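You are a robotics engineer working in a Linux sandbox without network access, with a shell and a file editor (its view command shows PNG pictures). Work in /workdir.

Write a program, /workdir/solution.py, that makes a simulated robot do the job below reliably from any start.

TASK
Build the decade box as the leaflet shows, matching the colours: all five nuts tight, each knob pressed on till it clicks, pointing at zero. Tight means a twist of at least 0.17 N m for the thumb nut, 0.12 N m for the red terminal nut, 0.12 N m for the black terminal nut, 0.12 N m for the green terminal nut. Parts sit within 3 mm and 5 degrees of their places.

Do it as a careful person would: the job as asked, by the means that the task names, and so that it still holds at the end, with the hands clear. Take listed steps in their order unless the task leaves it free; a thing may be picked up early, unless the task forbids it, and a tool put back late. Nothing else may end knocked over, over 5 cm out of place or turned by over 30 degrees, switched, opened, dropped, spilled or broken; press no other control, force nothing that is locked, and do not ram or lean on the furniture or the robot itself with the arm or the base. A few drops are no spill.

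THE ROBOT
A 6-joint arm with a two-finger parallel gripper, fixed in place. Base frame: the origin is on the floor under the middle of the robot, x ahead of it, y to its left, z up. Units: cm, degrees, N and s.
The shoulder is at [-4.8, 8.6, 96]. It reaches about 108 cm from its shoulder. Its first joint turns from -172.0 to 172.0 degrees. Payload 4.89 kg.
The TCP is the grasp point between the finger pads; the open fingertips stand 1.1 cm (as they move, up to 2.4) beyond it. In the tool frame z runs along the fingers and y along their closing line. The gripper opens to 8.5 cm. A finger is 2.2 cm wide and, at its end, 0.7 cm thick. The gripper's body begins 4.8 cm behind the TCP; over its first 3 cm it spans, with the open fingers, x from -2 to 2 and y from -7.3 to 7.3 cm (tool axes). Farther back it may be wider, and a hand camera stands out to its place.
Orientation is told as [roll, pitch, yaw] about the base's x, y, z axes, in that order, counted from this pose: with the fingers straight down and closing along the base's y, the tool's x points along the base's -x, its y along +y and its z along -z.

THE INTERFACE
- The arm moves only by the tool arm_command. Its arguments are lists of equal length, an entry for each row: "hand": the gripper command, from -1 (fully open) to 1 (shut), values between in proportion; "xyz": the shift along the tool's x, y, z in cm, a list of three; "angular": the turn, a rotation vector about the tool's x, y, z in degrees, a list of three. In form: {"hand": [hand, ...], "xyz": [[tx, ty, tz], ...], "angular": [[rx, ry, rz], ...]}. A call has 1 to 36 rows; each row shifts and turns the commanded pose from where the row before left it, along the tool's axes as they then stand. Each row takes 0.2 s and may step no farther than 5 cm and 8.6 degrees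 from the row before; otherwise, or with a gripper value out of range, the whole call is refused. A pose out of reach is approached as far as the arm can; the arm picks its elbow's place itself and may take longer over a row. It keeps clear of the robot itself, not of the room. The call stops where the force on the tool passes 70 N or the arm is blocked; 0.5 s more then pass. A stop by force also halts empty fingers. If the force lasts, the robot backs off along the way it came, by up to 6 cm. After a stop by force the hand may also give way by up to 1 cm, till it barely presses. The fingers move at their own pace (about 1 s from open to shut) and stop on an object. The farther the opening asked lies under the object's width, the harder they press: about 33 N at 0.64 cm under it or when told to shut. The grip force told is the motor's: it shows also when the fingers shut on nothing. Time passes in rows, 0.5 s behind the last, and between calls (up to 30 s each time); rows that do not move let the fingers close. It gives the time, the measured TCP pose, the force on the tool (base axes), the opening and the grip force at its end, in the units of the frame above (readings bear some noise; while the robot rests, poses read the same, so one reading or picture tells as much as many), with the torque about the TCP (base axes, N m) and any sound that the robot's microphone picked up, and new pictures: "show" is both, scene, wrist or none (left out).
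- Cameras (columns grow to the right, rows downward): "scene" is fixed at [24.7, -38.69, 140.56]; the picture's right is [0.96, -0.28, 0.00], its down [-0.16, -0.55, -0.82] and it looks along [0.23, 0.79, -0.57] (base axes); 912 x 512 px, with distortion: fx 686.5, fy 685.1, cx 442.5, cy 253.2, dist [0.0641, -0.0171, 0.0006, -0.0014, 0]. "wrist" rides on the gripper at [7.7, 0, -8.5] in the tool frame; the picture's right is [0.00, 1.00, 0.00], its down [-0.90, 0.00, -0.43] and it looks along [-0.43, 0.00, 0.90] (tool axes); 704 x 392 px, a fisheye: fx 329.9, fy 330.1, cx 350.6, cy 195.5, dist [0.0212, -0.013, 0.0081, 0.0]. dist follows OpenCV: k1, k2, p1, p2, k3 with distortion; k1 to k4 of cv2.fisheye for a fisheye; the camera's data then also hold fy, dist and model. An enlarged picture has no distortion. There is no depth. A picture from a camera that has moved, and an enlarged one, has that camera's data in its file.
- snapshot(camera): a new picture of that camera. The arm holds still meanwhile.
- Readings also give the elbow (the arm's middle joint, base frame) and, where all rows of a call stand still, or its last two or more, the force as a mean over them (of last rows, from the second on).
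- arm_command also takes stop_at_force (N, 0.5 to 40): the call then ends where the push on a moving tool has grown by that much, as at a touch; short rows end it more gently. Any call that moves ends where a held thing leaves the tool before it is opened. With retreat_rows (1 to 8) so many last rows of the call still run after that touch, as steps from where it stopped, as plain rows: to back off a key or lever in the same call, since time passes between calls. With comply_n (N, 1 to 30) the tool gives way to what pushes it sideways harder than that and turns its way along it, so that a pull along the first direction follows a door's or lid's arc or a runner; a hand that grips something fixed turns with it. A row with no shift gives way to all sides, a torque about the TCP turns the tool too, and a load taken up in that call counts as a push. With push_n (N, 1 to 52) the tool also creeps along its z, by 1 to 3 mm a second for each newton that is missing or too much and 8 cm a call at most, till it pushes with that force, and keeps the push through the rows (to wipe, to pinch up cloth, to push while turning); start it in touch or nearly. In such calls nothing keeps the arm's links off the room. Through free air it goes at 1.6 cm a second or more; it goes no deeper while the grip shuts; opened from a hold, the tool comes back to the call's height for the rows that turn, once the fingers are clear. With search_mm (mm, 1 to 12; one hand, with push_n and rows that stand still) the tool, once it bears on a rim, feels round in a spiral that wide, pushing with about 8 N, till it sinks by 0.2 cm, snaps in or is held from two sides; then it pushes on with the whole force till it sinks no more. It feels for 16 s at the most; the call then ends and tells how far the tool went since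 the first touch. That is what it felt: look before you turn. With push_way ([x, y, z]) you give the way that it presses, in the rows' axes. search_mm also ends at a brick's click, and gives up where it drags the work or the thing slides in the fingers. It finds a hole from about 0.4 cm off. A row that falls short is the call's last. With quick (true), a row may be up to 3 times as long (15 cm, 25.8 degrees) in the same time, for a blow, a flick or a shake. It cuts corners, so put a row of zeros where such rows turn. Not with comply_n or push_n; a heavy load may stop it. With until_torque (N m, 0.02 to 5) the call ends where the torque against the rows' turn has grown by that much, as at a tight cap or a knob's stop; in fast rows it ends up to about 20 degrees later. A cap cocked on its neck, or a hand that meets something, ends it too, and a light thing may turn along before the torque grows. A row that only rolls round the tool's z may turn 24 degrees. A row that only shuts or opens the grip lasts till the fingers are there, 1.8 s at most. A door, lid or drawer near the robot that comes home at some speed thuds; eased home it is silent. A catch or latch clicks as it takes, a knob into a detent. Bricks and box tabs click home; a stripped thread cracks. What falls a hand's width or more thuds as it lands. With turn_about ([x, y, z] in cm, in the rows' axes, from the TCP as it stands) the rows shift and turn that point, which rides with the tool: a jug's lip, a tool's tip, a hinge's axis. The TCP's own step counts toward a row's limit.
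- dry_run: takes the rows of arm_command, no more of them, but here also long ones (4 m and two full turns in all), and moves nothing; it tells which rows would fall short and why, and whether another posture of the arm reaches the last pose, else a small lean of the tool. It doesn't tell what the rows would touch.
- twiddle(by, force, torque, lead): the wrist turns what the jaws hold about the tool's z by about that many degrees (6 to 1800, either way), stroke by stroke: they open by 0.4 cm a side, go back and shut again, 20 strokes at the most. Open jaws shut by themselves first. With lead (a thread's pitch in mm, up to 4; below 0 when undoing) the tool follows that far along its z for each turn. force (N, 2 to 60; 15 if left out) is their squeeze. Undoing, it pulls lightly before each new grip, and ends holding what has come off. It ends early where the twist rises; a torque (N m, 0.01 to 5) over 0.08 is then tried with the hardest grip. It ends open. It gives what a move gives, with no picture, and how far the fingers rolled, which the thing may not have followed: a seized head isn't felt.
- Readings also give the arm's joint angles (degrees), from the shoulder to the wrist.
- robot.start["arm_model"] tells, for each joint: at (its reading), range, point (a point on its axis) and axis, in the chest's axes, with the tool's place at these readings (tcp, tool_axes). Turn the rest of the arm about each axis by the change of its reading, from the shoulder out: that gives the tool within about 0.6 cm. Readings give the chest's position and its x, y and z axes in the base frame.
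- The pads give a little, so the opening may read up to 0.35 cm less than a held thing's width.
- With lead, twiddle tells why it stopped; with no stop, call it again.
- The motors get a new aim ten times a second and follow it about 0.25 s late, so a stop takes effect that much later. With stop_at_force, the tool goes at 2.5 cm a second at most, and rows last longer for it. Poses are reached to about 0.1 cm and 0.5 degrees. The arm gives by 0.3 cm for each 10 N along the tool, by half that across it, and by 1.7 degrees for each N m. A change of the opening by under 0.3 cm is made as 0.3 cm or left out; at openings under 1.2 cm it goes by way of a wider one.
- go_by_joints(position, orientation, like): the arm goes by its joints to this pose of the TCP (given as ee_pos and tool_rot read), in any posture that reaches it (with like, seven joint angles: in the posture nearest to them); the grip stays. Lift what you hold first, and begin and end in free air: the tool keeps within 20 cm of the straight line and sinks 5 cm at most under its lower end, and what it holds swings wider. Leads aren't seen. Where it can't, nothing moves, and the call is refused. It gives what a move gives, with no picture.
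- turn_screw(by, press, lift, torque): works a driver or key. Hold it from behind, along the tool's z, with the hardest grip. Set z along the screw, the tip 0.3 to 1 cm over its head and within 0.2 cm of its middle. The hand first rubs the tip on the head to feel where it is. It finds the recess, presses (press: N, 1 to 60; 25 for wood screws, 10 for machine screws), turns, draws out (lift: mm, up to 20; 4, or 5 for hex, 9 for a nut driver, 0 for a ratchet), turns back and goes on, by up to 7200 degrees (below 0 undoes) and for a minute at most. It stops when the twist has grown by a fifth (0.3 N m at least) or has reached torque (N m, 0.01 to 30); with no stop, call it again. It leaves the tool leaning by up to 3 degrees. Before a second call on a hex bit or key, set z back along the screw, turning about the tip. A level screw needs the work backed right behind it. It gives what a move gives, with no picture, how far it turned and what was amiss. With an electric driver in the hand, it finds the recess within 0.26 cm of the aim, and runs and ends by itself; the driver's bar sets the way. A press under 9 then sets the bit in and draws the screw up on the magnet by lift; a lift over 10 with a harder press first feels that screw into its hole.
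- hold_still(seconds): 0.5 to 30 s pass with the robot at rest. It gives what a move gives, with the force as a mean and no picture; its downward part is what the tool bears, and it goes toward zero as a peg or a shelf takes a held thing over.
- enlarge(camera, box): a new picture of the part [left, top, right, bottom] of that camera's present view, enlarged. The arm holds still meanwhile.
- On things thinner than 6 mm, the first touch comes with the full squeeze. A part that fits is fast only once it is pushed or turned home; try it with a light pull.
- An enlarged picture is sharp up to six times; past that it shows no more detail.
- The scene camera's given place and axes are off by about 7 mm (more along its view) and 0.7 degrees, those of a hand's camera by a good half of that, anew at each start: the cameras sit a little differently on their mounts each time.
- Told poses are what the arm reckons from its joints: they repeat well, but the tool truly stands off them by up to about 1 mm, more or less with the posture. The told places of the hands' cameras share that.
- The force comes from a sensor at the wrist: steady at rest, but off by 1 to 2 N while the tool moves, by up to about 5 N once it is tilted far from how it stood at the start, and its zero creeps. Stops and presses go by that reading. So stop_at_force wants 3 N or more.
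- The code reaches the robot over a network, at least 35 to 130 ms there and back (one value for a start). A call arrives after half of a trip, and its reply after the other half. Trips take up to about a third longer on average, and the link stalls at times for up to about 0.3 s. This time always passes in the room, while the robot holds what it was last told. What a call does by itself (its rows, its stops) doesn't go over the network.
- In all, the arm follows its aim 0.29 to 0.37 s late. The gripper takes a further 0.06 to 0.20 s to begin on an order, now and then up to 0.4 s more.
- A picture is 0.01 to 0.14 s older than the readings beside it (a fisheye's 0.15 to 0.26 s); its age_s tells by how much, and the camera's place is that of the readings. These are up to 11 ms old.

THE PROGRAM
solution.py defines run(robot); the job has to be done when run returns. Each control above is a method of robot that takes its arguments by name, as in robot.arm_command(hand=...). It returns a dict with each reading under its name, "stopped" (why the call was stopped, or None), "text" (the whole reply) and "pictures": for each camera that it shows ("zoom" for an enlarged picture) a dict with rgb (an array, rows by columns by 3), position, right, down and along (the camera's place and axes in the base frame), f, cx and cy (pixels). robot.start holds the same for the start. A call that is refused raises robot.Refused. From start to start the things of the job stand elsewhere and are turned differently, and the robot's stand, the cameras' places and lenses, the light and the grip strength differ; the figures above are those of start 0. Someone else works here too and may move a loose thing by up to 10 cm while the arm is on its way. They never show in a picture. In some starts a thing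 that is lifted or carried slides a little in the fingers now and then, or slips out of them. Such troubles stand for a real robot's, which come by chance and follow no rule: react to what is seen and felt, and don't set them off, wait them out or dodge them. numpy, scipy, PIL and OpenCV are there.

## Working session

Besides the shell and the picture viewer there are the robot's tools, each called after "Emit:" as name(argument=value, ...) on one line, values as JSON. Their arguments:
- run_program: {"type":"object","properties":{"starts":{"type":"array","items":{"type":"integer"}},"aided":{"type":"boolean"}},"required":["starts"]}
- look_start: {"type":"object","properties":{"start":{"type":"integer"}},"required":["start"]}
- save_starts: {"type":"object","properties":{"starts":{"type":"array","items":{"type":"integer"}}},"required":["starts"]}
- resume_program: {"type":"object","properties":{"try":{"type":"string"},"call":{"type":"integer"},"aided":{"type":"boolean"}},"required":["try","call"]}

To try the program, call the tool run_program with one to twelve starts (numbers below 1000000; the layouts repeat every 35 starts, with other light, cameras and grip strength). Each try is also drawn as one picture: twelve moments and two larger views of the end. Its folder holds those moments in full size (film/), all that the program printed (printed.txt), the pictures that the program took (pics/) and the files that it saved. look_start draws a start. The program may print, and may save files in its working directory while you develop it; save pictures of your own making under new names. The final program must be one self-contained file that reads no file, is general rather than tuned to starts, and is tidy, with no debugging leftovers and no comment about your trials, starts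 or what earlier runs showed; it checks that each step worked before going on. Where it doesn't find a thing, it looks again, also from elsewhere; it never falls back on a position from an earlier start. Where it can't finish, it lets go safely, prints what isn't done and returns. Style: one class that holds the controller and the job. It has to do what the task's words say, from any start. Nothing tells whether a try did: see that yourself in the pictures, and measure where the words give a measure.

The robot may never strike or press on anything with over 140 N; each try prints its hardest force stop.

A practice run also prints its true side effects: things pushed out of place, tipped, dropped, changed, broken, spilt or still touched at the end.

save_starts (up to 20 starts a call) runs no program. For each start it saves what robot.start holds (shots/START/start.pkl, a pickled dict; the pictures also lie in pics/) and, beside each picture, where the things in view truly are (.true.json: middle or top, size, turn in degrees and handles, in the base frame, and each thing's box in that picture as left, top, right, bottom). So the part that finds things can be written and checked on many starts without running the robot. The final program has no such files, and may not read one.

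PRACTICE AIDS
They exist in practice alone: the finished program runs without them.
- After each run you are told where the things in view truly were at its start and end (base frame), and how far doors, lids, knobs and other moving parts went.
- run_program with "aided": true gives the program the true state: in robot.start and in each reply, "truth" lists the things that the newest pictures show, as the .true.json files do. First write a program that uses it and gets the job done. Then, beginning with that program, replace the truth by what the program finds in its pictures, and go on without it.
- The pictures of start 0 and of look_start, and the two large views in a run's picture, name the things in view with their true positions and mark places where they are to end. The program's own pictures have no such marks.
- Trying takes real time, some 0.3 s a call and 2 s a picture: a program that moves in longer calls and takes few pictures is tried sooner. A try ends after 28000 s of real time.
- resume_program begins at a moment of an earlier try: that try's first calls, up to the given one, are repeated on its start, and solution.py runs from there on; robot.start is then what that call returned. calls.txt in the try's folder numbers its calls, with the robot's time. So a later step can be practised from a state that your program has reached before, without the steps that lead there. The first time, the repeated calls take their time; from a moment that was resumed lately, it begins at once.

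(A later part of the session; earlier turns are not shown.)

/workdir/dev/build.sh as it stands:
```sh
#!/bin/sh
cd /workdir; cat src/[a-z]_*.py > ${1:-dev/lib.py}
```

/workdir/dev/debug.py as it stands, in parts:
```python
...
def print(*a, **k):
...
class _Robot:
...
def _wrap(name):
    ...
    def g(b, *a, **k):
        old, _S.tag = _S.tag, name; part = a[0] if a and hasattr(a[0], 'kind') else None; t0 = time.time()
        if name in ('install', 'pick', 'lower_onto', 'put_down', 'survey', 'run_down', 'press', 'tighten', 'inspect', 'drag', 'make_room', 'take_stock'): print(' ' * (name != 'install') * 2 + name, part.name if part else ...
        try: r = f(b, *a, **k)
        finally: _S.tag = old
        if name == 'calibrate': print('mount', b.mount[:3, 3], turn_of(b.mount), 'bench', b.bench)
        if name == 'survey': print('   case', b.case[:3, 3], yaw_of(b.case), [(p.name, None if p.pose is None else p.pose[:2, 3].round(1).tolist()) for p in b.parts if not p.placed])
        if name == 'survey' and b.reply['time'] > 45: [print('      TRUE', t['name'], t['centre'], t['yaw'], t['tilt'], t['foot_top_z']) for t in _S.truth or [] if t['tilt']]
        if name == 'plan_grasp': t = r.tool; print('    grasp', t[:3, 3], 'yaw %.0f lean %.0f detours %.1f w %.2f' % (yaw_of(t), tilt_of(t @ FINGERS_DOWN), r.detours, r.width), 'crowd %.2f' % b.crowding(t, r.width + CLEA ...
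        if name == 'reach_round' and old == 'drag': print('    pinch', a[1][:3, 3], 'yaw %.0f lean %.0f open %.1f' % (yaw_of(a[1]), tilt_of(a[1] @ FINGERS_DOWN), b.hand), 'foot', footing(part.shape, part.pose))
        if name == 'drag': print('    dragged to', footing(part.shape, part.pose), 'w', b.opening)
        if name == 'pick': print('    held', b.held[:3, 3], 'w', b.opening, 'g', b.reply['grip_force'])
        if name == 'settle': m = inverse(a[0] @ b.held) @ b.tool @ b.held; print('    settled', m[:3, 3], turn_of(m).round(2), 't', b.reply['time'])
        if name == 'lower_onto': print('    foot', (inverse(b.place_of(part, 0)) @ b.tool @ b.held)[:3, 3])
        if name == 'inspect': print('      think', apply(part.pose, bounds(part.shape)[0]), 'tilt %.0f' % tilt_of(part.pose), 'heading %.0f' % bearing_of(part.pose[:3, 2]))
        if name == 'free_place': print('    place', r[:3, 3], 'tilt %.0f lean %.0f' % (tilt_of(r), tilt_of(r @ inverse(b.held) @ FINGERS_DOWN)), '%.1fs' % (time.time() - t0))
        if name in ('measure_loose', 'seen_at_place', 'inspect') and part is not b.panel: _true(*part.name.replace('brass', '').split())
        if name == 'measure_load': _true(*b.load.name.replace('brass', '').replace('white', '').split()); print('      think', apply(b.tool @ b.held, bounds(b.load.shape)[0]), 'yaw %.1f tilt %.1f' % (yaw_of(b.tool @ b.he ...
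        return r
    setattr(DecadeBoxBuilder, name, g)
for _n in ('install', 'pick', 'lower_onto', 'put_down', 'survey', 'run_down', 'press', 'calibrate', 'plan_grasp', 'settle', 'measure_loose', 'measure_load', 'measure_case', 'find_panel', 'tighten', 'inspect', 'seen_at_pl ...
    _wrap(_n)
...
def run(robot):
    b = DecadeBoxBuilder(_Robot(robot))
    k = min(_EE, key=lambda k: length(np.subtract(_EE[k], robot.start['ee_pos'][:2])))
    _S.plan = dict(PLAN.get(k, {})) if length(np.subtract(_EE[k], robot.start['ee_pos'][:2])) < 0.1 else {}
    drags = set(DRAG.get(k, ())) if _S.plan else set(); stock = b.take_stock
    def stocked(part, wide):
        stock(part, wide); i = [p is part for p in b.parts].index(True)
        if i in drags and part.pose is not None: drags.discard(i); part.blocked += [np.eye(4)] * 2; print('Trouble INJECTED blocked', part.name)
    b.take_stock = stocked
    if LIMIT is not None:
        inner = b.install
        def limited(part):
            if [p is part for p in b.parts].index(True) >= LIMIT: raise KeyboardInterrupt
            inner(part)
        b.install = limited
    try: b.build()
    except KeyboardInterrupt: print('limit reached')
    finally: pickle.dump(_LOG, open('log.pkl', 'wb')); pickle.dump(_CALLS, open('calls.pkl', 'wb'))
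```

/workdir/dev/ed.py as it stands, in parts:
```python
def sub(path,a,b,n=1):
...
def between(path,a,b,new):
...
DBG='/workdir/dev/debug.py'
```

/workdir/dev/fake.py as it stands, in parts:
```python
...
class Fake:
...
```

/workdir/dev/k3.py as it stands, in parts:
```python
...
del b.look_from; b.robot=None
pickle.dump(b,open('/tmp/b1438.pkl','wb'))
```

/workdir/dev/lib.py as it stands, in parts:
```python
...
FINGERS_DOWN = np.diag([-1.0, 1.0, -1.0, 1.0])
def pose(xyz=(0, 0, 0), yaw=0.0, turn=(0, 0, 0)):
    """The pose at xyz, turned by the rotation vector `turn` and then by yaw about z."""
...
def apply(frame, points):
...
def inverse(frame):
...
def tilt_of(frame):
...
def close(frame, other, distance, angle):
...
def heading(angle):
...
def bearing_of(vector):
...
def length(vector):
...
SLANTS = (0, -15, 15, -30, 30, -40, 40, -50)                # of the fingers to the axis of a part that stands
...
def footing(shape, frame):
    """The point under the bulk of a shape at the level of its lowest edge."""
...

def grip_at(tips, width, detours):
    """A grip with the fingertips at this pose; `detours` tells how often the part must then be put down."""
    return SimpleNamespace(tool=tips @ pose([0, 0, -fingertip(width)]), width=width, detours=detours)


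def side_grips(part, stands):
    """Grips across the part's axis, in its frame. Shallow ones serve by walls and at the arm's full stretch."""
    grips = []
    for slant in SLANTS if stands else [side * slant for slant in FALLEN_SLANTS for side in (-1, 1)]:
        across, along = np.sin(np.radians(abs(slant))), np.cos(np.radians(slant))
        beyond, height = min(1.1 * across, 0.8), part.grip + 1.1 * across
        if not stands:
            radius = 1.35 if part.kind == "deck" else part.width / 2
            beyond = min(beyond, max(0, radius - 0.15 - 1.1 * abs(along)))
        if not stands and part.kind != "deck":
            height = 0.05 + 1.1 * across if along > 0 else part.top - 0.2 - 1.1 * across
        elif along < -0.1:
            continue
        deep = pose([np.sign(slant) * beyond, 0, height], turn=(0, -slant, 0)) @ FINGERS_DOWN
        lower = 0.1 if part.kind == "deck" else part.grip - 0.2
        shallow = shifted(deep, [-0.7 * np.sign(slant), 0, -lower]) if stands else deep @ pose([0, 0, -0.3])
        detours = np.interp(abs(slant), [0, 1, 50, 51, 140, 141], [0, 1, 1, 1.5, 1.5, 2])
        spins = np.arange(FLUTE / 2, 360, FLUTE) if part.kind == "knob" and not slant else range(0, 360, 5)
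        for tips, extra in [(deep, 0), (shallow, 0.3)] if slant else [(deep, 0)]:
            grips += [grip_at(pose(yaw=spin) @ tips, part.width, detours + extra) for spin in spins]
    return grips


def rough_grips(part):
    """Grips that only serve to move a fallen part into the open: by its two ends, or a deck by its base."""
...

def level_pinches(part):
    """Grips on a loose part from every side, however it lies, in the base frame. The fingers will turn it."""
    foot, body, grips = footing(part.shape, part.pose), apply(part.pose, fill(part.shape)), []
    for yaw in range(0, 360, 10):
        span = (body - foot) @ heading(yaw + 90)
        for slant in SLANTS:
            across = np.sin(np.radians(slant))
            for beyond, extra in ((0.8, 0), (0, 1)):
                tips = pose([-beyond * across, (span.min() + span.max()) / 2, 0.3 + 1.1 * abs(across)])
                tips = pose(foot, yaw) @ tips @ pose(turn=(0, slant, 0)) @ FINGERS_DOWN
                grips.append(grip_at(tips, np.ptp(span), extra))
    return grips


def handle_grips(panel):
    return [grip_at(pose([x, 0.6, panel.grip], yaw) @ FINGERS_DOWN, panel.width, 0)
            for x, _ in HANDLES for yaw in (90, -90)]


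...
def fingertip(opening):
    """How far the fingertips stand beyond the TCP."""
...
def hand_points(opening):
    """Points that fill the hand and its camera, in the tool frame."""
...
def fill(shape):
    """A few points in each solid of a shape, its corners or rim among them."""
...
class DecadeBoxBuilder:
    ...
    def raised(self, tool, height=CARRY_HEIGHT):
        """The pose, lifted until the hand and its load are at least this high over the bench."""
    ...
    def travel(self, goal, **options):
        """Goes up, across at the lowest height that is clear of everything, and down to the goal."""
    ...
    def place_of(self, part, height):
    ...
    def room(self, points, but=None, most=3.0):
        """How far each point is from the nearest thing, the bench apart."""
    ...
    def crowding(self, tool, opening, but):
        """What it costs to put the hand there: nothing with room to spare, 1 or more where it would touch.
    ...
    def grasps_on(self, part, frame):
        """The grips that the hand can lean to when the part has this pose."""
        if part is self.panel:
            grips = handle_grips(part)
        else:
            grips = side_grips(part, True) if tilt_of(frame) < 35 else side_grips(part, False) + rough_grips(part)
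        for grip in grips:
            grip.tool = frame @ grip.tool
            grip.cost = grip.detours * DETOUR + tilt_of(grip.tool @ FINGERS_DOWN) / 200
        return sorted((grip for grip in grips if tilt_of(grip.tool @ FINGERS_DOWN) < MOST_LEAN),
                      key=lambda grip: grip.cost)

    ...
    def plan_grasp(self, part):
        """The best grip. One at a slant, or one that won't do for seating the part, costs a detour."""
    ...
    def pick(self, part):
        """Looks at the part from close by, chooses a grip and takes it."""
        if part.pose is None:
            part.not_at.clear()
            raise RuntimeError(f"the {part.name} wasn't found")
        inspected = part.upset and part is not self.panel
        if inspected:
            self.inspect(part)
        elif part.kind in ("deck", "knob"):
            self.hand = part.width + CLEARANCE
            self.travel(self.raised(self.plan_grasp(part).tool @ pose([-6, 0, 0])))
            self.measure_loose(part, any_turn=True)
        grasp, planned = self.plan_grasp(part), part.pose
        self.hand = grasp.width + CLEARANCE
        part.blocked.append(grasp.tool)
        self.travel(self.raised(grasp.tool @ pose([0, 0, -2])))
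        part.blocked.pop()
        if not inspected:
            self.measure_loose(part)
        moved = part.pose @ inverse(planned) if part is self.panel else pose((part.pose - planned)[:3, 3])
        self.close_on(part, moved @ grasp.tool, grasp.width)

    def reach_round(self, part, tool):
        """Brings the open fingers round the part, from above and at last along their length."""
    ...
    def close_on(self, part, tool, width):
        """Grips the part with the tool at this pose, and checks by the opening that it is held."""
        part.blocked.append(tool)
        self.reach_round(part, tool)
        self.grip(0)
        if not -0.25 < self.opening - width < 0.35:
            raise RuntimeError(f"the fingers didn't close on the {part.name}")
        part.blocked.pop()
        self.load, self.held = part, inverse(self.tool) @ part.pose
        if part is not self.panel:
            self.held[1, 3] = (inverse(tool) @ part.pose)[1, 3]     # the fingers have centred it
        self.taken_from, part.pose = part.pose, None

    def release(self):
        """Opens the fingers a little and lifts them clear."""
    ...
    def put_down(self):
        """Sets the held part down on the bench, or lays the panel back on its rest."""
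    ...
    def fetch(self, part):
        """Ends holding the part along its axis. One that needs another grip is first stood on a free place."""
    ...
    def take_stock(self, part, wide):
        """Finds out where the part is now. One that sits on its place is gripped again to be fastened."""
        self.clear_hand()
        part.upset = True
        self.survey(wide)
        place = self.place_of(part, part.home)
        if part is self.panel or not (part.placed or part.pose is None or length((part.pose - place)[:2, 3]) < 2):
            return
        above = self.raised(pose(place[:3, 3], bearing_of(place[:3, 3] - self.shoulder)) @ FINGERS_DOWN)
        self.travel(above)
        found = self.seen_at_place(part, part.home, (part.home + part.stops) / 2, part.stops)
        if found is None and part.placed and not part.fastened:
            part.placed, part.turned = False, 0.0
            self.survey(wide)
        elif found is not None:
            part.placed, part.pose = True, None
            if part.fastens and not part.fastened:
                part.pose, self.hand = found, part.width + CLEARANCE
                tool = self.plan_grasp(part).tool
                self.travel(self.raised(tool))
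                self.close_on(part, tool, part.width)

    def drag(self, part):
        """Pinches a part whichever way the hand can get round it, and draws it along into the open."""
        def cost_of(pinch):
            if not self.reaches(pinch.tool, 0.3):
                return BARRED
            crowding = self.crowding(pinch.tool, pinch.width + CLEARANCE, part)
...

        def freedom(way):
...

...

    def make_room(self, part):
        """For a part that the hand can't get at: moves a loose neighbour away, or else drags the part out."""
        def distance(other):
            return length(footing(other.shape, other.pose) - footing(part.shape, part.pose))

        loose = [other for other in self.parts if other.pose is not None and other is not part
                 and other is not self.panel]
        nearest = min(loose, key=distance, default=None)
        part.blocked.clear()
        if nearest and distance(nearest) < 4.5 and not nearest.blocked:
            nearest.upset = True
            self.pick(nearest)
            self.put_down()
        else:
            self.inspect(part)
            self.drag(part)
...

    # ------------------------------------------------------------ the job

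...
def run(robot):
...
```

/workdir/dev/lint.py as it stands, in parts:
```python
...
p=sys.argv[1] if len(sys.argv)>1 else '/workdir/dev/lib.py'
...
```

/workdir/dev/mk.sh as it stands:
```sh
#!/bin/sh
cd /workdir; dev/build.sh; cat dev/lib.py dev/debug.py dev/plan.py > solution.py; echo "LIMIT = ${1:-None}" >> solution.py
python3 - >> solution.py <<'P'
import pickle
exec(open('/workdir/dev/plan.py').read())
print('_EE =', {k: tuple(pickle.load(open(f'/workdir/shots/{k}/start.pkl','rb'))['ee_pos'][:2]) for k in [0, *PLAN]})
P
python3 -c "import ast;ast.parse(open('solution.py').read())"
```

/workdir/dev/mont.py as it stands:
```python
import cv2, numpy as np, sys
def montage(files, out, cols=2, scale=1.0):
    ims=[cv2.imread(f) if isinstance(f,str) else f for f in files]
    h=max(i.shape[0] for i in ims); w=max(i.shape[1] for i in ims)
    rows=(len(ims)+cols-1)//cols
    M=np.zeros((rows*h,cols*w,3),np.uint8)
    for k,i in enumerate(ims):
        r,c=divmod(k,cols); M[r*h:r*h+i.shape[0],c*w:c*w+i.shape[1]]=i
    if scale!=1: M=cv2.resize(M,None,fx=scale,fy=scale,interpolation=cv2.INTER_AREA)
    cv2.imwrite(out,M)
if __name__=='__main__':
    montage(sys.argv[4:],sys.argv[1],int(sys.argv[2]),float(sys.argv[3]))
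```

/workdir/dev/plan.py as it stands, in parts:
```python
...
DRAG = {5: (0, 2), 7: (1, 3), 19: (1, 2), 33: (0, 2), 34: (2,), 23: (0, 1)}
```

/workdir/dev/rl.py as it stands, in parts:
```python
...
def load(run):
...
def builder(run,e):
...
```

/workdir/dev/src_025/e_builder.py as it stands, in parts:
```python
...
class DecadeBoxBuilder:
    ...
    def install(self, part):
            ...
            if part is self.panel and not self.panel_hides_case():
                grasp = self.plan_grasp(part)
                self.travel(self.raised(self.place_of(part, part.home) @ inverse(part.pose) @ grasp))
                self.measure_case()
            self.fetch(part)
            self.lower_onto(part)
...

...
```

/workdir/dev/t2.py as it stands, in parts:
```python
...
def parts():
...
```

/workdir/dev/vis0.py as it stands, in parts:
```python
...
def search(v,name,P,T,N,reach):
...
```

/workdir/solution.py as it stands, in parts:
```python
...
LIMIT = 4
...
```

```bash
cd /workdir; grep -v "fit measure_case\|fit seen" runs/034_start1438/debug.txt | sed -n '/install green/,/lower_onto green/p' | cut -c1-170 | awk '!/fit measure_loose/ || n++>22' | awk '!/fit measure_loose/ || m++<4 || 1' | grep -v "share 0.[0-6]" | tail -32; echo ======; grep -v "fit measure_case\|fit seen\|fit measure_loose" runs/034_start23/debug.txt | sed -n '/install green/,/wouldn/p' | cut -c1-170 | grep -v "settled\|stopped in row" | tail -32; cat > dev/_a.py <<'EOF'
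import glob,re,numpy as np
def wrap(a): return (a+180)%360-180
rows=[]
for f in sorted(glob.glob('/workdir/runs/0*/debug.txt')):
    L=open(f).read().split('\n'); run=f.split('/')[-2]
    if int(run[:3])<20: continue
    for i,l in enumerate(L):
        if l.startswith('  lower_onto') and 'deck' in l:
            h=L[i-1]; 
            if 'held' not in h: continue
            w=float(re.search(r' w (\S+)',h).group(1)); g=float(re.search(r' g (\S+)',h).group(1))
            gr=next(x for x in L[i::-1] if x.startswith('    grasp')); gy=float(re.search(r'yaw (\S+)',gr).group(1))
            tr=[x for x in L[i-4:i] if 'TRUE' in x and 'deck' in x]
            j=next((j for j in range(i,min(i+30,len(L))) if 'think' in L[j] and 'yaw' in L[j]),None)
            if not tr or j is None or 'TRUE' not in L[j-1]: continue
            y0=float(tr[-1].split(']')[1].split()[0]); y1=float(L[j-1].split(']')[1].split()[0]); th=float(re.search(r'yaw (\S+)',L[j]).group(1))
            rows.append((run,w,g,wrap(y0+gy) if 0 else wrap(y0-gy),wrap(y1-th)))
print(len(rows))
for r in sorted(rows,key=lambda r:-abs(r[4]))[:14]: print('%-14s w %.2f g %.0f rel %.0f err %.1f'%r)
import pickle; pickle.dump(rows,open('/tmp/decks.pkl','wb'))
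W=np.array([r[1] for r in rows]); rel=np.array([r[3] for r in rows]); e=np.array([r[4] for r in rows])
for n in (8,10,12,14,16,18,20,24,32):
    X=np.c_[np.sin(np.radians(n*rel)),np.cos(np.radians(n*rel)),rel*0+1]
    c,res,_,_=np.linalg.lstsq(X,W,rcond=None); c2,res2,_,_=np.linalg.lstsq(X,e,rcond=None); print(n,c.round(3),round(float(np.sqrt(res[0]/len(W))),4),c2.round(2),round(float(np.sqrt(res2[0]/len(W))),3))
print(np.unique(W,return_counts=True))
EOF
python3 dev/_a.py
```

```text
  put_down  t 144.5 #60
    place [46.667 70.983 74.105] tilt 0 lean 30 0.2s
    #63 arm_command t 155.7 [46.32, 70.56, 79.2] [0.1, -29.8, 53.5] F [1.0, -0.3, -0.6] Tz 0.09 w 2.21 g 40.5   stopped in row 14: the force on the tool changed by as muc
  pick green deck t 158.8 #65
    grasp [46.667 70.983 78.923] yaw -55 lean 0 detours 0.0 w 2.18 crowd 0.00 stretch 71.1 roll 106 2.8s
      fit measure_loose 26 [-0.037  0.008  0.   ] [ 0.    0.   -0.75] share 0.95 354
      fit measure_loose 26 [-0.033  0.017  0.   ] [  0.     0.   -15.75] share 0.94 354
      fit measure_loose 26 [-0.003  0.038  0.   ] [ 0.    0.   14.24] share 0.90 353
      fit measure_loose 26 [0.007 0.037 0.   ] [ 0.    0.   -0.75] share 0.90 354
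      fit measure_loose 26 [0.017 0.034 0.   ] [  0.     0.   -15.76] share 0.89 354
      fit measure_loose 26 [0.038 0.003 0.   ] [ 0.    0.   14.23] share 0.89 348
      fit measure_loose 26 [ 0.037 -0.007  0.   ] [ 0.    0.   -0.76] share 0.88 348
      fit measure_loose 26 [ 0.034 -0.016  0.   ] [  0.     0.   -15.76] share 0.88 349
      fit measure_loose 26 [ 0.003 -0.038  0.   ] [ 0.    0.   14.23] share 0.89 348
      fit measure_loose 26 [-0.007 -0.037  0.   ] [ 0.    0.   -0.75] share 0.89 349
      fit measure_loose 26 [-0.017 -0.034  0.   ] [  0.     0.   -15.75] share 0.88 350
      fit measure_loose 26 [-0.038 -0.002  0.   ] [ 0.    0.   14.25] share 0.95 354
      fit measure_loose 26 [-0. -0.  0.] [ 0.    0.   -0.01] share 0.96 354
      TRUE green switch deck [46.7, 70.8, 76.7] -1.0 0 [74.0, 79.3]
    grasp [46.73  71.091 78.923] yaw -56 lean 0 detours 0.0 w 2.18 crowd 0.00 stretch 71.2 roll 107 2.6s
      fit measure_loose 27 [-0.014  0.053  0.   ] [0.   0.   0.21] share 0.89 256
      TRUE green switch deck [46.7, 70.8, 76.7] -1.0 0 [74.0, 79.3]
    held [0.066 0.    4.785] w 2.21 g 40.5
  lower_onto green deck t 174.1 #72
install green deck t 280.0 #126
  pick green deck t 280.0 #126
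  inspect green deck t 280.0 #126
      think [70.341 41.031 76.76 ] tilt 0 heading 0
      TRUE green switch deck [70.3, 41.0, 76.7] 70.0 0 [74.0, 79.3]
    grasp [70.009 41.15  78.923] yaw 125 lean 0 detours 0.0 w 2.18 crowd 0.00 stretch 65.3 roll -103 1.3s
    held [0.021 0.    4.875] w 2.21 g 40.8
  lower_onto green deck t 341.3 #136
======
      TRUE green switch deck [67.9, 48.8, 84.8] 91.0 1 [82.1, 87.5]
      think [67.039 48.749 84.755] yaw -89.3 tilt 0.2
Trouble: the green deck wouldn't go onto its place.
install green deck t 666.0 #224
  pick green deck t 666.0 #224
  inspect green deck t 666.0 #224
      think [75.021 49.987 76.648] tilt 0 heading 0
      TRUE green switch deck [75.1, 50.0, 76.7] 80.0 0 [74.0, 79.3]
    grasp [74.674 50.051 78.811] yaw 134 lean 0 detours 0.0 w 2.18 crowd 0.00 stretch 74.2 roll -107 0.7s
    held [-0.068  0.     4.807] w 2.21 g 40.7
  lower_onto green deck t 720.9 #234
      fit measure_load 87 [-0.099 -0.217  0.006] [-0.21 -0.11 -0.  ] share 0.65 200
      fit measure_load 87 [-0.046 -0.116 -0.05 ] [ 0.83 -0.55  5.05] share 0.83 206
      TRUE green switch deck [66.7, 47.6, 84.8] -84.0 0 [82.1, 87.5]
      think [66.544 47.596 84.752] yaw -84.5 tilt 1.1
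    foot [-0.037 -0.067  0.681]
      TRUE green switch deck [65.2, 48.7, 77.4] -89.0 0 [74.7, 80.0]
install blue deck t 744.4 #249
  pick blue deck t 744.4 #249
    grasp [49.16  71.184 78.811] yaw 9 lean 0 detours 0.0 w 2.18 crowd 0.00 stretch 72.5 roll 40 0.5s
      TRUE blue switch deck [49.1, 71.1, 76.7] -45.0 0 [74.0, 79.3]
    grasp [49.246 71.271 78.811] yaw 10 lean 0 detours 0.0 w 2.18 crowd 0.00 stretch 72.6 roll 39 0.5s
      TRUE blue switch deck [49.1, 71.1, 76.7] -45.0 0 [74.0, 79.3]
    held [-0.016  0.     4.847] w 2.21 g 40.2
  lower_onto blue deck t 758.7 #256
      fit measure_load 93 [ 0.017  0.007 -0.017] [ 0.86 -0.32  0.  ] share 0.84 246
      fit measure_load 93 [ 0.016  0.009 -0.02 ] [ 0.87 -0.29  0.17] share 0.84 247
      TRUE blue switch deck [66.9, 43.0, 85.0] -89.0 0 [82.3, 87.6]
      think [66.736 43.026 84.957] yaw -89.0 tilt 1.0
    foot [-0.013  0.009  0.723]
      TRUE blue switch deck [65.3, 44.2, 77.4] -89.0 0 [74.7, 80.0]
limit reached
201
034_start23    w 2.21 g 40 rel -55 err 179.3
034_start23    w 2.21 g 41 rel 90 err 179.3
031_start25    w 2.20 g 40 rel 35 err -89.7
034_start1438  w 2.21 g 40 rel 55 err -9.2
020_start2     w 2.16 g 40 rel 55 err -2.0
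026_start77    w 2.21 g 44 rel 125 err -1.8
026_start77    w 2.21 g 44 rel 123 err -1.8
025_start117   w 2.20 g 37 rel -120 err 1.6
025_start117   w 2.20 g 37 rel 91 err 1.6
026_start3     w 2.20 g 29 rel 54 err -1.1
025_start11    w 2.21 g 23 rel 125 err 1.0
025_start117   w 2.20 g 37 rel 125 err 1.0
026_start0     w 2.18 g 33 rel -125 err -1.0
026_start16    w 2.20 g 24 rel 85 err 1.0
8 [-1.0e-03 -2.0e-03  2.2e+00] 0.0122 [-0.64  3.31  0.04] 18.894
10 [ 0.008 -0.006  2.194] 0.012 [  0.83 -17.56 -14.95] 18.488
12 [1.000e-03 1.900e-02 2.188e+00] 0.0108 [ 0.73  3.56 -0.88] 18.907
14 [-2.0e-03 -3.0e-03  2.2e+00] 0.012 [-2.15 -0.79  1.29] 18.882
16 [ 2.000e-03 -0.000e+00  2.199e+00] 0.0123 [-1.    1.69  2.  ] 18.891
18 [1.0e-03 3.0e-03 2.2e+00] 0.0122 [ 2.08 -2.75  0.54] 18.826
20 [-0.004  0.007  2.194] 0.0119 [-0.5   1.39  0.15] 18.935
24 [0.003 0.003 2.199] 0.012 [0.63 1.93 1.46] 18.896
32 [0.003 0.008 2.194] 0.0114 [0.92 1.27 0.45] 18.924
(array([2.16, 2.17, 2.18, 2.19, 2.2 , 2.21]), array([ 9,  2, 14, 15, 89, 72]))
```

```bash
cd /workdir; grep -v "fit measure_case\|fit seen\|fit measure_loose" runs/034_start23/debug.txt | awk '/install green/{f=1} f' | cut -c1-150 | head -64; grep -n "fit measure_loose" runs/034_start23/debug.txt | awk '{print $4}' | uniq -c | tr '\n' ' '
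```

```text
install green deck t 474.5 #147
  pick green deck t 474.5 #147
    grasp [73.5   47.655 78.811] yaw 116 lean 0 detours 0.0 w 2.18 crowd 0.00 stretch 71.9 roll -90 0.8s
      TRUE green switch deck [74.0, 47.6, 76.7] 61.0 0 [74.0, 79.3]
    grasp [73.621 47.697 78.811] yaw 116 lean 0 detours 0.0 w 2.18 crowd 0.00 stretch 72.0 roll -90 0.7s
      TRUE green switch deck [74.0, 47.6, 76.7] 61.0 0 [74.0, 79.3]
    held [-0.07   0.     4.786] w 2.21 g 40.3
  lower_onto green deck t 489.3 #154
    #155 arm_command t 493.2 [67.1, 47.54, 86.85] [-0.1, 0.1, -34.4] F [0.3, 0.1, 0.4] Tz 0.0 w 0.0 g 20.1   stopped in row 17: the held thing left th
Trouble: the green deck slipped out of the fingers.
  take_stock green deck t 493.2 #155
  survey  t 495.7 #157
   case [63.181 50.925 73.993] -89.47151819197096 [('green deck', [62.8, 43.7]), ('blue deck', [49.2, 71.2]), ('white panel', [49.0, 48.6]), ('brass t
      TRUE green switch deck [62.2, 47.3, 77.6] -101.0 10 [74.7, 80.6]
install green deck t 513.5 #163
  pick green deck t 513.5 #163
  inspect green deck t 513.5 #163
      think [62.846 47.166 77.59 ] tilt 10 heading -178
      TRUE green switch deck [62.2, 47.3, 77.6] -101.0 10 [74.7, 80.6]
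    grasp [62.134 47.216 79.662] yaw 169 lean 10 detours 0.0 w 2.18 crowd 0.34 stretch 59.2 roll -138 0.5s
    held [ 0.021 -0.     4.869] w 2.21 g 40.8
  lower_onto green deck t 568.7 #173
      fit measure_load 74 [-0.035 -0.122  0.107] [0.93 0.49 0.  ] share 0.80 232
      fit measure_load 74 [-0.03  -0.122  0.108] [ 0.95  0.4  -0.3 ] share 0.80 232
      TRUE green switch deck [67.7, 48.6, 85.0] 90.0 1 [82.3, 87.7]
      think [66.821 48.547 84.929] yaw -89.3 tilt 0.9
    settled [ 0.038  0.034 -0.033] [ 0.01  0.1  -0.06] t 582.5
    #182 arm_command t 584.3 [65.69, 48.71, 79.91] [-0.3, 0.7, 0.7] F [0.2, 0.1, 1.2] Tz 0.01 w 2.21 g 40.4   stopped in row 6: the force on the tool 
    settled [-0.004 -0.035  0.025] [ 0.01  0.1  -0.06] t 586.1
    #184 arm_command t 587.9 [65.51, 48.74, 79.91] [-0.3, 0.7, 0.7] F [-0.2, 0.0, 1.4] Tz 0.01 w 2.21 g 41.3   stopped in row 6: the force on the tool
    settled [ 0.019 -0.026 -0.002] [ 0.01  0.1  -0.06] t 589.6
    #186 arm_command t 591.5 [65.77, 48.74, 79.91] [-0.3, 0.7, 0.7] F [-0.1, 0.5, 1.5] Tz 0.01 w 2.21 g 40.6   stopped in row 7: the force on the tool
    settled [ 0.018 -0.024 -0.032] [ 0.01  0.1  -0.06] t 595.0
    #189 arm_command t 596.6 [65.67, 48.84, 79.92] [-0.3, 0.7, 0.7] F [0.5, 0.4, 1.5] Tz 0.0 w 2.21 g 40.7   stopped in row 5: the force on the tool c
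    settled [ 0.008 -0.027 -0.004] [ 0.01  0.1  -0.06] t 603.6
    #194 arm_command t 605.4 [65.64, 48.61, 79.92] [-0.3, 0.7, 0.7] F [0.6, 0.5, 1.3] Tz 0.0 w 2.21 g 41.1   stopped in row 6: the force on the tool c
      fit measure_load 76 [-0.001 -0.042  0.01 ] [ 0.1 -0.  -0. ] share 0.80 234
      fit measure_load 76 [ 0.004 -0.041  0.009] [ 0.1 -0.1 -0.3] share 0.80 235
      TRUE green switch deck [67.9, 48.8, 84.8] 91.0 1 [82.1, 87.5]
      think [67.039 48.749 84.755] yaw -89.3 tilt 0.2
    settled [ 0.009  0.012 -0.012] [ 0.02  0.   -0.05] t 612.2
    #200 arm_command t 613.9 [65.67, 48.73, 79.91] [-0.4, 0.8, 0.7] F [0.3, 0.4, 1.3] Tz 0.0 w 2.21 g 40.9   stopped in row 6: the force on the tool c
    settled [-0.023 -0.007 -0.004] [ 0.02  0.   -0.05] t 615.6
    #202 arm_command t 617.2 [65.58, 48.76, 79.91] [-0.4, 0.8, 0.7] F [0.2, 0.0, 0.9] Tz 0.01 w 2.21 g 40.6   stopped in row 5: the force on the tool 
    settled [-0.01  -0.028 -0.001] [ 0.02  0.   -0.05] t 618.9
    #204 arm_command t 620.7 [65.78, 48.73, 79.92] [-0.4, 0.8, 0.7] F [0.5, 0.1, 1.0] Tz 0.0 w 2.21 g 40.4   stopped in row 6: the force on the tool c
    settled [ 0.009 -0.026 -0.011] [ 0.02  0.   -0.05] t 622.4
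    #206 arm_command t 624.0 [65.67, 48.87, 79.93] [-0.4, 0.8, 0.7] F [0.2, 0.3, 1.1] Tz 0.02 w 2.21 g 40.4   stopped in row 5: the force on the tool 
    settled [ 0.039 -0.02  -0.023] [ 0.02  0.   -0.05] t 631.0
    #211 arm_command t 632.6 [65.66, 48.57, 79.92] [-0.4, 0.8, 0.7] F [-0.1, 0.2, 1.4] Tz 0.02 w 2.21 g 41.2   stopped in row 5: the force on the tool
Trouble: the green deck wouldn't go onto its place.
  take_stock green deck t 632.6 #211
  put_down  t 632.6 #211
    place [74.502 50.073 73.993] tilt 0 lean 1 0.4s
    #214 arm_command t 642.7 [74.83, 50.04, 78.72] [-0.5, 0.8, -10.1] F [0.1, -0.3, 1.1] Tz 0.01 w 2.21 g 40.5   stopped in row 13: the force on the t
  survey  t 648.3 #218
   case [63.166 50.938 73.993] -89.40228920820381 [('green deck', [74.5, 50.0]), ('blue deck', [49.2, 71.2]), ('white panel', [48.9, 48.6]), ('brass t
install green deck t 666.0 #224
  pick green deck t 666.0 #224
  inspect green deck t 666.0 #224
      think [75.021 49.987 76.648] tilt 0 heading 0
      TRUE green switch deck [75.1, 50.0, 76.7] 80.0 0 [74.0, 79.3]
    grasp [74.674 50.051 78.811] yaw 134 lean 0 detours 0.0 w 2.18 crowd 0.00 stretch 74.2 roll -107 0.7s
    held [-0.068  0.     4.807] w 2.21 g 40.7
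     25 12       1 13      25 29       1 30      25 31       1 32      25 37       1 38      25 54       1 55      25 56       1 57      25 62       1 63      25 90       1 91 
```

```bash
cd /workdir/dev; cat > _a.py <<'EOF'
from rl import *
run='029_start1408'; L=load(run); 
for name in ('red deck','yellow deck','green deck','blue deck'):
    e=[e for e in L if e.tag=='measure_load' and e.st.load==name][0]; b=builder(run,e)
    part=b.load; part.placed=False; out=[]
    for rel in (0,15,30,35,40,45,50,55,60,75,90,105,120,125,135,150,165):
        tool=b.place_of(part,part.stops)@pose([0,0,part.grip+fingertip(part.width)],-rel)@FINGERS_DOWN
        hand=apply(tool,hand_points(part.width+.7)); sq=np.maximum(1.2-b.room(hand,part),0)
        out.append('%.0f:%.2f(%.2f)'%(rel,sq.max()**3+3*(sq**2).mean(),1.2-sq.max()))
    print(name,' '.join(out))
R=pickle.load(open('/tmp/decks.pkl','rb'))
for lo in range(0,30,5):
    w=[r[1] for r in R if abs(wrap(12*(r[3]-lo)))/12<2.5]; print(lo,len(w),np.round(np.mean(w),3) if w else '',np.min(w) if w else '')
EOF
OMP_NUM_THREADS=1 python3 _a.py
```

```text
red deck 0:0.59(0.37) 15:0.85(0.26) 30:0.64(0.34) 35:0.49(0.42) 40:0.34(0.51) 45:0.20(0.62) 50:0.09(0.75) 55:0.03(0.90) 60:0.00(1.04) 75:0.01(0.96) 90:0.00(1.07) 105:0.01(0.96) 120:0.00(1.04) 125:0.03(0.90) 135:0.20(0.62) 150:0.64(0.34) 165:0.85(0.26)
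yellow deck 0:0.59(0.37) 15:0.85(0.26) 30:0.64(0.34) 35:0.49(0.42) 40:0.34(0.51) 45:0.20(0.62) 50:0.09(0.75) 55:0.07(0.80) 60:0.09(0.75) 75:0.20(0.62) 90:0.11(0.73) 105:0.20(0.62) 120:0.09(0.75) 125:0.07(0.80) 135:0.20(0.62) 150:0.64(0.34) 165:0.85(0.26)
green deck 0:0.59(0.37) 15:0.85(0.26) 30:0.64(0.34) 35:0.49(0.42) 40:0.34(0.51) 45:0.20(0.62) 50:0.09(0.75) 55:0.07(0.80) 60:0.09(0.75) 75:0.20(0.62) 90:0.11(0.73) 105:0.20(0.62) 120:0.09(0.75) 125:0.07(0.80) 135:0.20(0.62) 150:0.64(0.34) 165:0.85(0.26)
blue deck 0:0.59(0.37) 15:0.85(0.26) 30:0.64(0.34) 35:0.49(0.42) 40:0.34(0.51) 45:0.20(0.62) 50:0.09(0.75) 55:0.07(0.80) 60:0.09(0.75) 75:0.20(0.62) 90:0.11(0.73) 105:0.20(0.62) 120:0.09(0.75) 125:0.07(0.80) 135:0.20(0.62) 150:0.64(0.34) 165:0.85(0.26)
0 51 2.202 2.18
5 82 2.201 2.16
10 6 2.162 2.16
15 0  
20 1 2.16 2.16
25 61 2.199 2.16
```

```bash
cd /workdir/dev; cp src_032/e_builder.py ../src/e_builder.py; cat > _e.py <<'EOF'
from ed import *
between(B,"def grip_at(","def side_grips(",'''def grip_at(tips, width, detours, give=0.25):
    """A grip with the fingertips at this pose; `detours` tells how often the part must then be put down.

    The fingers may close by `give` beyond the width.
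    """
    return SimpleNamespace(tool=tips @ pose([0, 0, -fingertip(width)]), width=width, detours=detours, give=give)


''')
between(B,"def level_pinches(part):","def handle_grips(panel):",'''def skew_grips(part, frame):
    """The last resort for a part that lies in this pose: grips from any side, which turn it as they close."""
    foot, body, grips = footing(part.shape, frame), apply(frame, fill(part.shape)), []
    for yaw in range(0, 360, 10):
        span = (body - foot) @ heading(yaw + 90)
        middle, width = inverse(frame) @ pose(foot, yaw) @ pose([0, (span.min() + span.max()) / 2, 0]), np.ptp(span)
        for slant in SLANTS:
            across = np.sin(np.radians(slant))
            for beyond in (0.8, 0):
                tips = middle @ pose([-beyond * across, 0, 0.3 + 1.1 * abs(across)], turn=(0, slant, 0))
                grips.append(grip_at(tips @ FINGERS_DOWN, width, 4.5 + width / 10 - beyond, width - part.width / 2))
    return grips


''')
sub(E,"""        else:
            grips = side_grips(part, True) if tilt_of(frame) < 35 else side_grips(part, False) + rough_grips(part)
""","""        elif tilt_of(frame) < 35:
            grips = side_grips(part, True)
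        else:
            grips = side_grips(part, False) + rough_grips(part) + skew_grips(part, frame)
""")
sub(E,"""        self.close_on(part, moved @ grasp.tool, grasp.width)

    def close_on(self, part, tool, width):""","""        self.close_on(part, moved @ grasp.tool, grasp)

    def close_on(self, part, tool, grasp):""")
sub(E,"if not -0.25 < self.opening - width < 0.35:","if not -grasp.give < self.opening - grasp.width < 0.35:")
sub(E,"""                tool = self.plan_grasp(part).tool
                self.travel(self.raised(tool))
                self.close_on(part, tool, part.width)
""","""                grasp = self.plan_grasp(part)
                self.travel(self.raised(grasp.tool))
                self.close_on(part, grasp.tool, grasp)
""")
between(E,"    def drag(self, part):","    # ------------------------------------------------------------ the job",'''    def make_room(self, part):
        """For a part that the hand can't get at: moves a loose neighbour away."""
        def distance(other):
            return length(footing(other.shape, other.pose) - footing(part.shape, part.pose))

        loose = [other for other in self.parts if other.pose is not None and other is not part
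                 and other is not self.panel]
        nearest = min(loose, key=distance, default=None)
        if nearest and distance(nearest) < 4.5 and not nearest.blocked:
            nearest.upset = True
            self.pick(nearest)
            self.put_down()
            part.blocked.clear()

''')
s=open(DBG).read()
s=s.replace("'drag', 'make_room', 'take_stock', 'free_place', 'reach_round'):","'make_room', 'take_stock', 'free_place'):")
s='\n'.join(l for l in s.split('\n') if "name == 'reach_round'" not in l and "name == 'drag'" not in l)
i=s.index("    drags = set("); j=s.index("    if LIMIT is not None")
s=s[:i]+'''    skews = set(DRAG.get(k, ())) if _S.plan else set(); plan = b.plan_grasp
    def planned(part):
        i = [p is part for p in b.parts].index(True)
        if i not in skews or tilt_of(part.pose) < 35: return plan(part)
        skews.discard(i); want = np.random.default_rng(i + k).uniform(25, 65); grasps_on = b.grasps_on; print('Trouble INJECTED skew grip', part.name, round(want))
        def only(p, frame):
            off = lambda g: np.degrees(np.arcsin(min(1, abs(g.tool[:2, 1] @ frame[:2, 2]) / max(length(frame[:2, 2]), 1e-6))))
            return [g for g in grasps_on(p, frame) if g.give != 0.25 and (abs(off(g) - want) < 12 or tilt_of(frame) > 170)]
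        b.grasps_on = only
        try: return plan(part)
        finally: del b.grasps_on
    b.plan_grasp = planned
'''+s[j:]
open(DBG,'w').write(s)
EOF
python3 _e.py; cd ..; dev/build.sh; python3 dev/lint.py dev/lib.py; cd dev; diff -r src_032 ../src | grep -c '^[<>]'; cat > _a.py <<'EOF'
from fake import *
b=pickle.load(open('/tmp/b1438.pkl','rb')); part=b.parts[2]; b.aim=b.tool.copy(); r=b.robot=Fake(b); r.width=2.8
b.measure_loose=lambda *a,**k:None
def inspect(p):
    if tilt_of(p.pose)>1:
        f=footing(p.shape,p.pose); best=min(p.rests,key=lambda x:abs(tilt_of(x)-tilt_of(p.pose))); p.pose=pose([*f[:2],b.bench],bearing_of(p.pose[:3,2]))@best
    p.upset=tilt_of(p.pose)>1
b.inspect=inspect; pg=b.plan_grasp; fp=b.free_place; log=[]
def plan(p):
    G=pg(p); g=G.tool; r.width=G.width; s='[tilt %.0f slant %.0f lean %.0f crowd %.2f det %.1f w %.1f]'%(tilt_of(p.pose),tilt_of(inverse(p.pose)@g@FINGERS_DOWN),tilt_of(g@FINGERS_DOWN),b.crowding(g,G.width+.9,p),G.detours,G.width)
    if s not in log[-1:]: log.append(s)
    return G
def free():
    q=fp(); t=q@inverse(b.held); log.append('put(%.0f lean %.0f)'%(tilt_of(q),tilt_of(t@FINGERS_DOWN))); return q
b.plan_grasp=plan; b.free_place=free
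def attempt(xy,head,rest):
    part.pose=pose([*xy,b.bench],head)@rest; part.blocked.clear(); part.upset=True; del log[:]; t0=time.time(); r.worst=[0,0,99,99,0]
    try: b.fetch(part)
    except RuntimeError as e: log.append(str(e))
    print('r %.1f'%length(np.subtract(xy,b.shoulder[:2])),head,*log,np.round(r.worst,1),'%.1fs'%(time.time()-t0)); b.load=None; part.pose=None; b.release()
attempt((72.4,79.35),-6,part.rests[1])
for xy in ((73.5,80.4),(74.5,81.3)):
    for head in (0,90,135): attempt(xy,head,part.rests[1])
EOF
OMP_NUM_THREADS=1 python3 _a.py
```

```text
unused fn run
1638 lines
80
r 103.5 -6 [tilt 92 slant 123 lean 40 crowd 0.14 det 4.2 w 4.5] put(95 lean 36) [tilt 92 slant 50 lean 42 crowd 0.00 det 1.0 w 2.2] put(11 lean 39) [tilt 0 slant 0 lean 0 crowd 0.00 det 0.0 w 2.2] [ 81.3 168.5   9.8  58.7   0. ] 2.1s
r 105.0 0 [tilt 92 slant 110 lean 40 crowd 0.00 det 4.2 w 5.4] put(94 lean 36) [tilt 92 slant 50 lean 42 crowd 0.04 det 1.0 w 2.2] put(11 lean 39) [tilt 0 slant 0 lean 0 crowd 0.00 det 0.0 w 2.2] [ 80.5 163.7   9.6  56.9   0. ] 1.9s
r 105.0 90 [tilt 92 slant 129 lean 40 crowd 0.00 det 4.1 w 4.2] put(96 lean 36) [tilt 92 slant 50 lean 42 crowd 0.00 det 1.0 w 2.2] put(11 lean 39) [tilt 0 slant 0 lean 0 crowd 0.00 det 0.0 w 2.2] [ 81.  154.   10.4  63.9   0. ] 1.8s
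r 105.0 135 [tilt 92 slant 107 lean 40 crowd 0.00 det 4.3 w 5.8] put(94 lean 36) [tilt 92 slant 50 lean 42 crowd 0.00 det 1.0 w 2.2] put(11 lean 39) [tilt 0 slant 0 lean 0 crowd 0.00 det 0.0 w 2.2] [ 80.8 154.5  10.2  59.2   0. ] 1.9s
r 106.3 0 the green deck is out of reach [ 0  0 99 99  0] 0.2s
r 106.3 90 the green deck is out of reach [ 0  0 99 99  0] 0.2s
r 106.3 135 the green deck is out of reach [ 0  0 99 99  0] 0.2s
```

```bash
cd /workdir/dev; cat > plan.py <<'EOF'
# part index: 0-3 decks, 4 panel, 5-6 thumb nuts, 7-9 collars, 10-12 terminal nuts, 13-16 knobs
PLAN = {15: {3: -0.01, 13: 0.15, 14: 0.1}, 1: {2: -0.01, 7: 0.1, 10: 0.1}, 18: {2: 0.05, 5: 0.1, 15: 0.1}, 11: {0: 0.1, 11: 0.1, 16: 0.1}, 19: {1: -0.01}, 3: {2: -0.01}}
DRAG = {15: (3, 13, 14), 1: (2, 7, 10), 18: (2, 5, 15), 11: (0, 11, 16), 3: (2,)}
EOF
./mk.sh; cp -r ../src src_035
```

```text
(no output)
```

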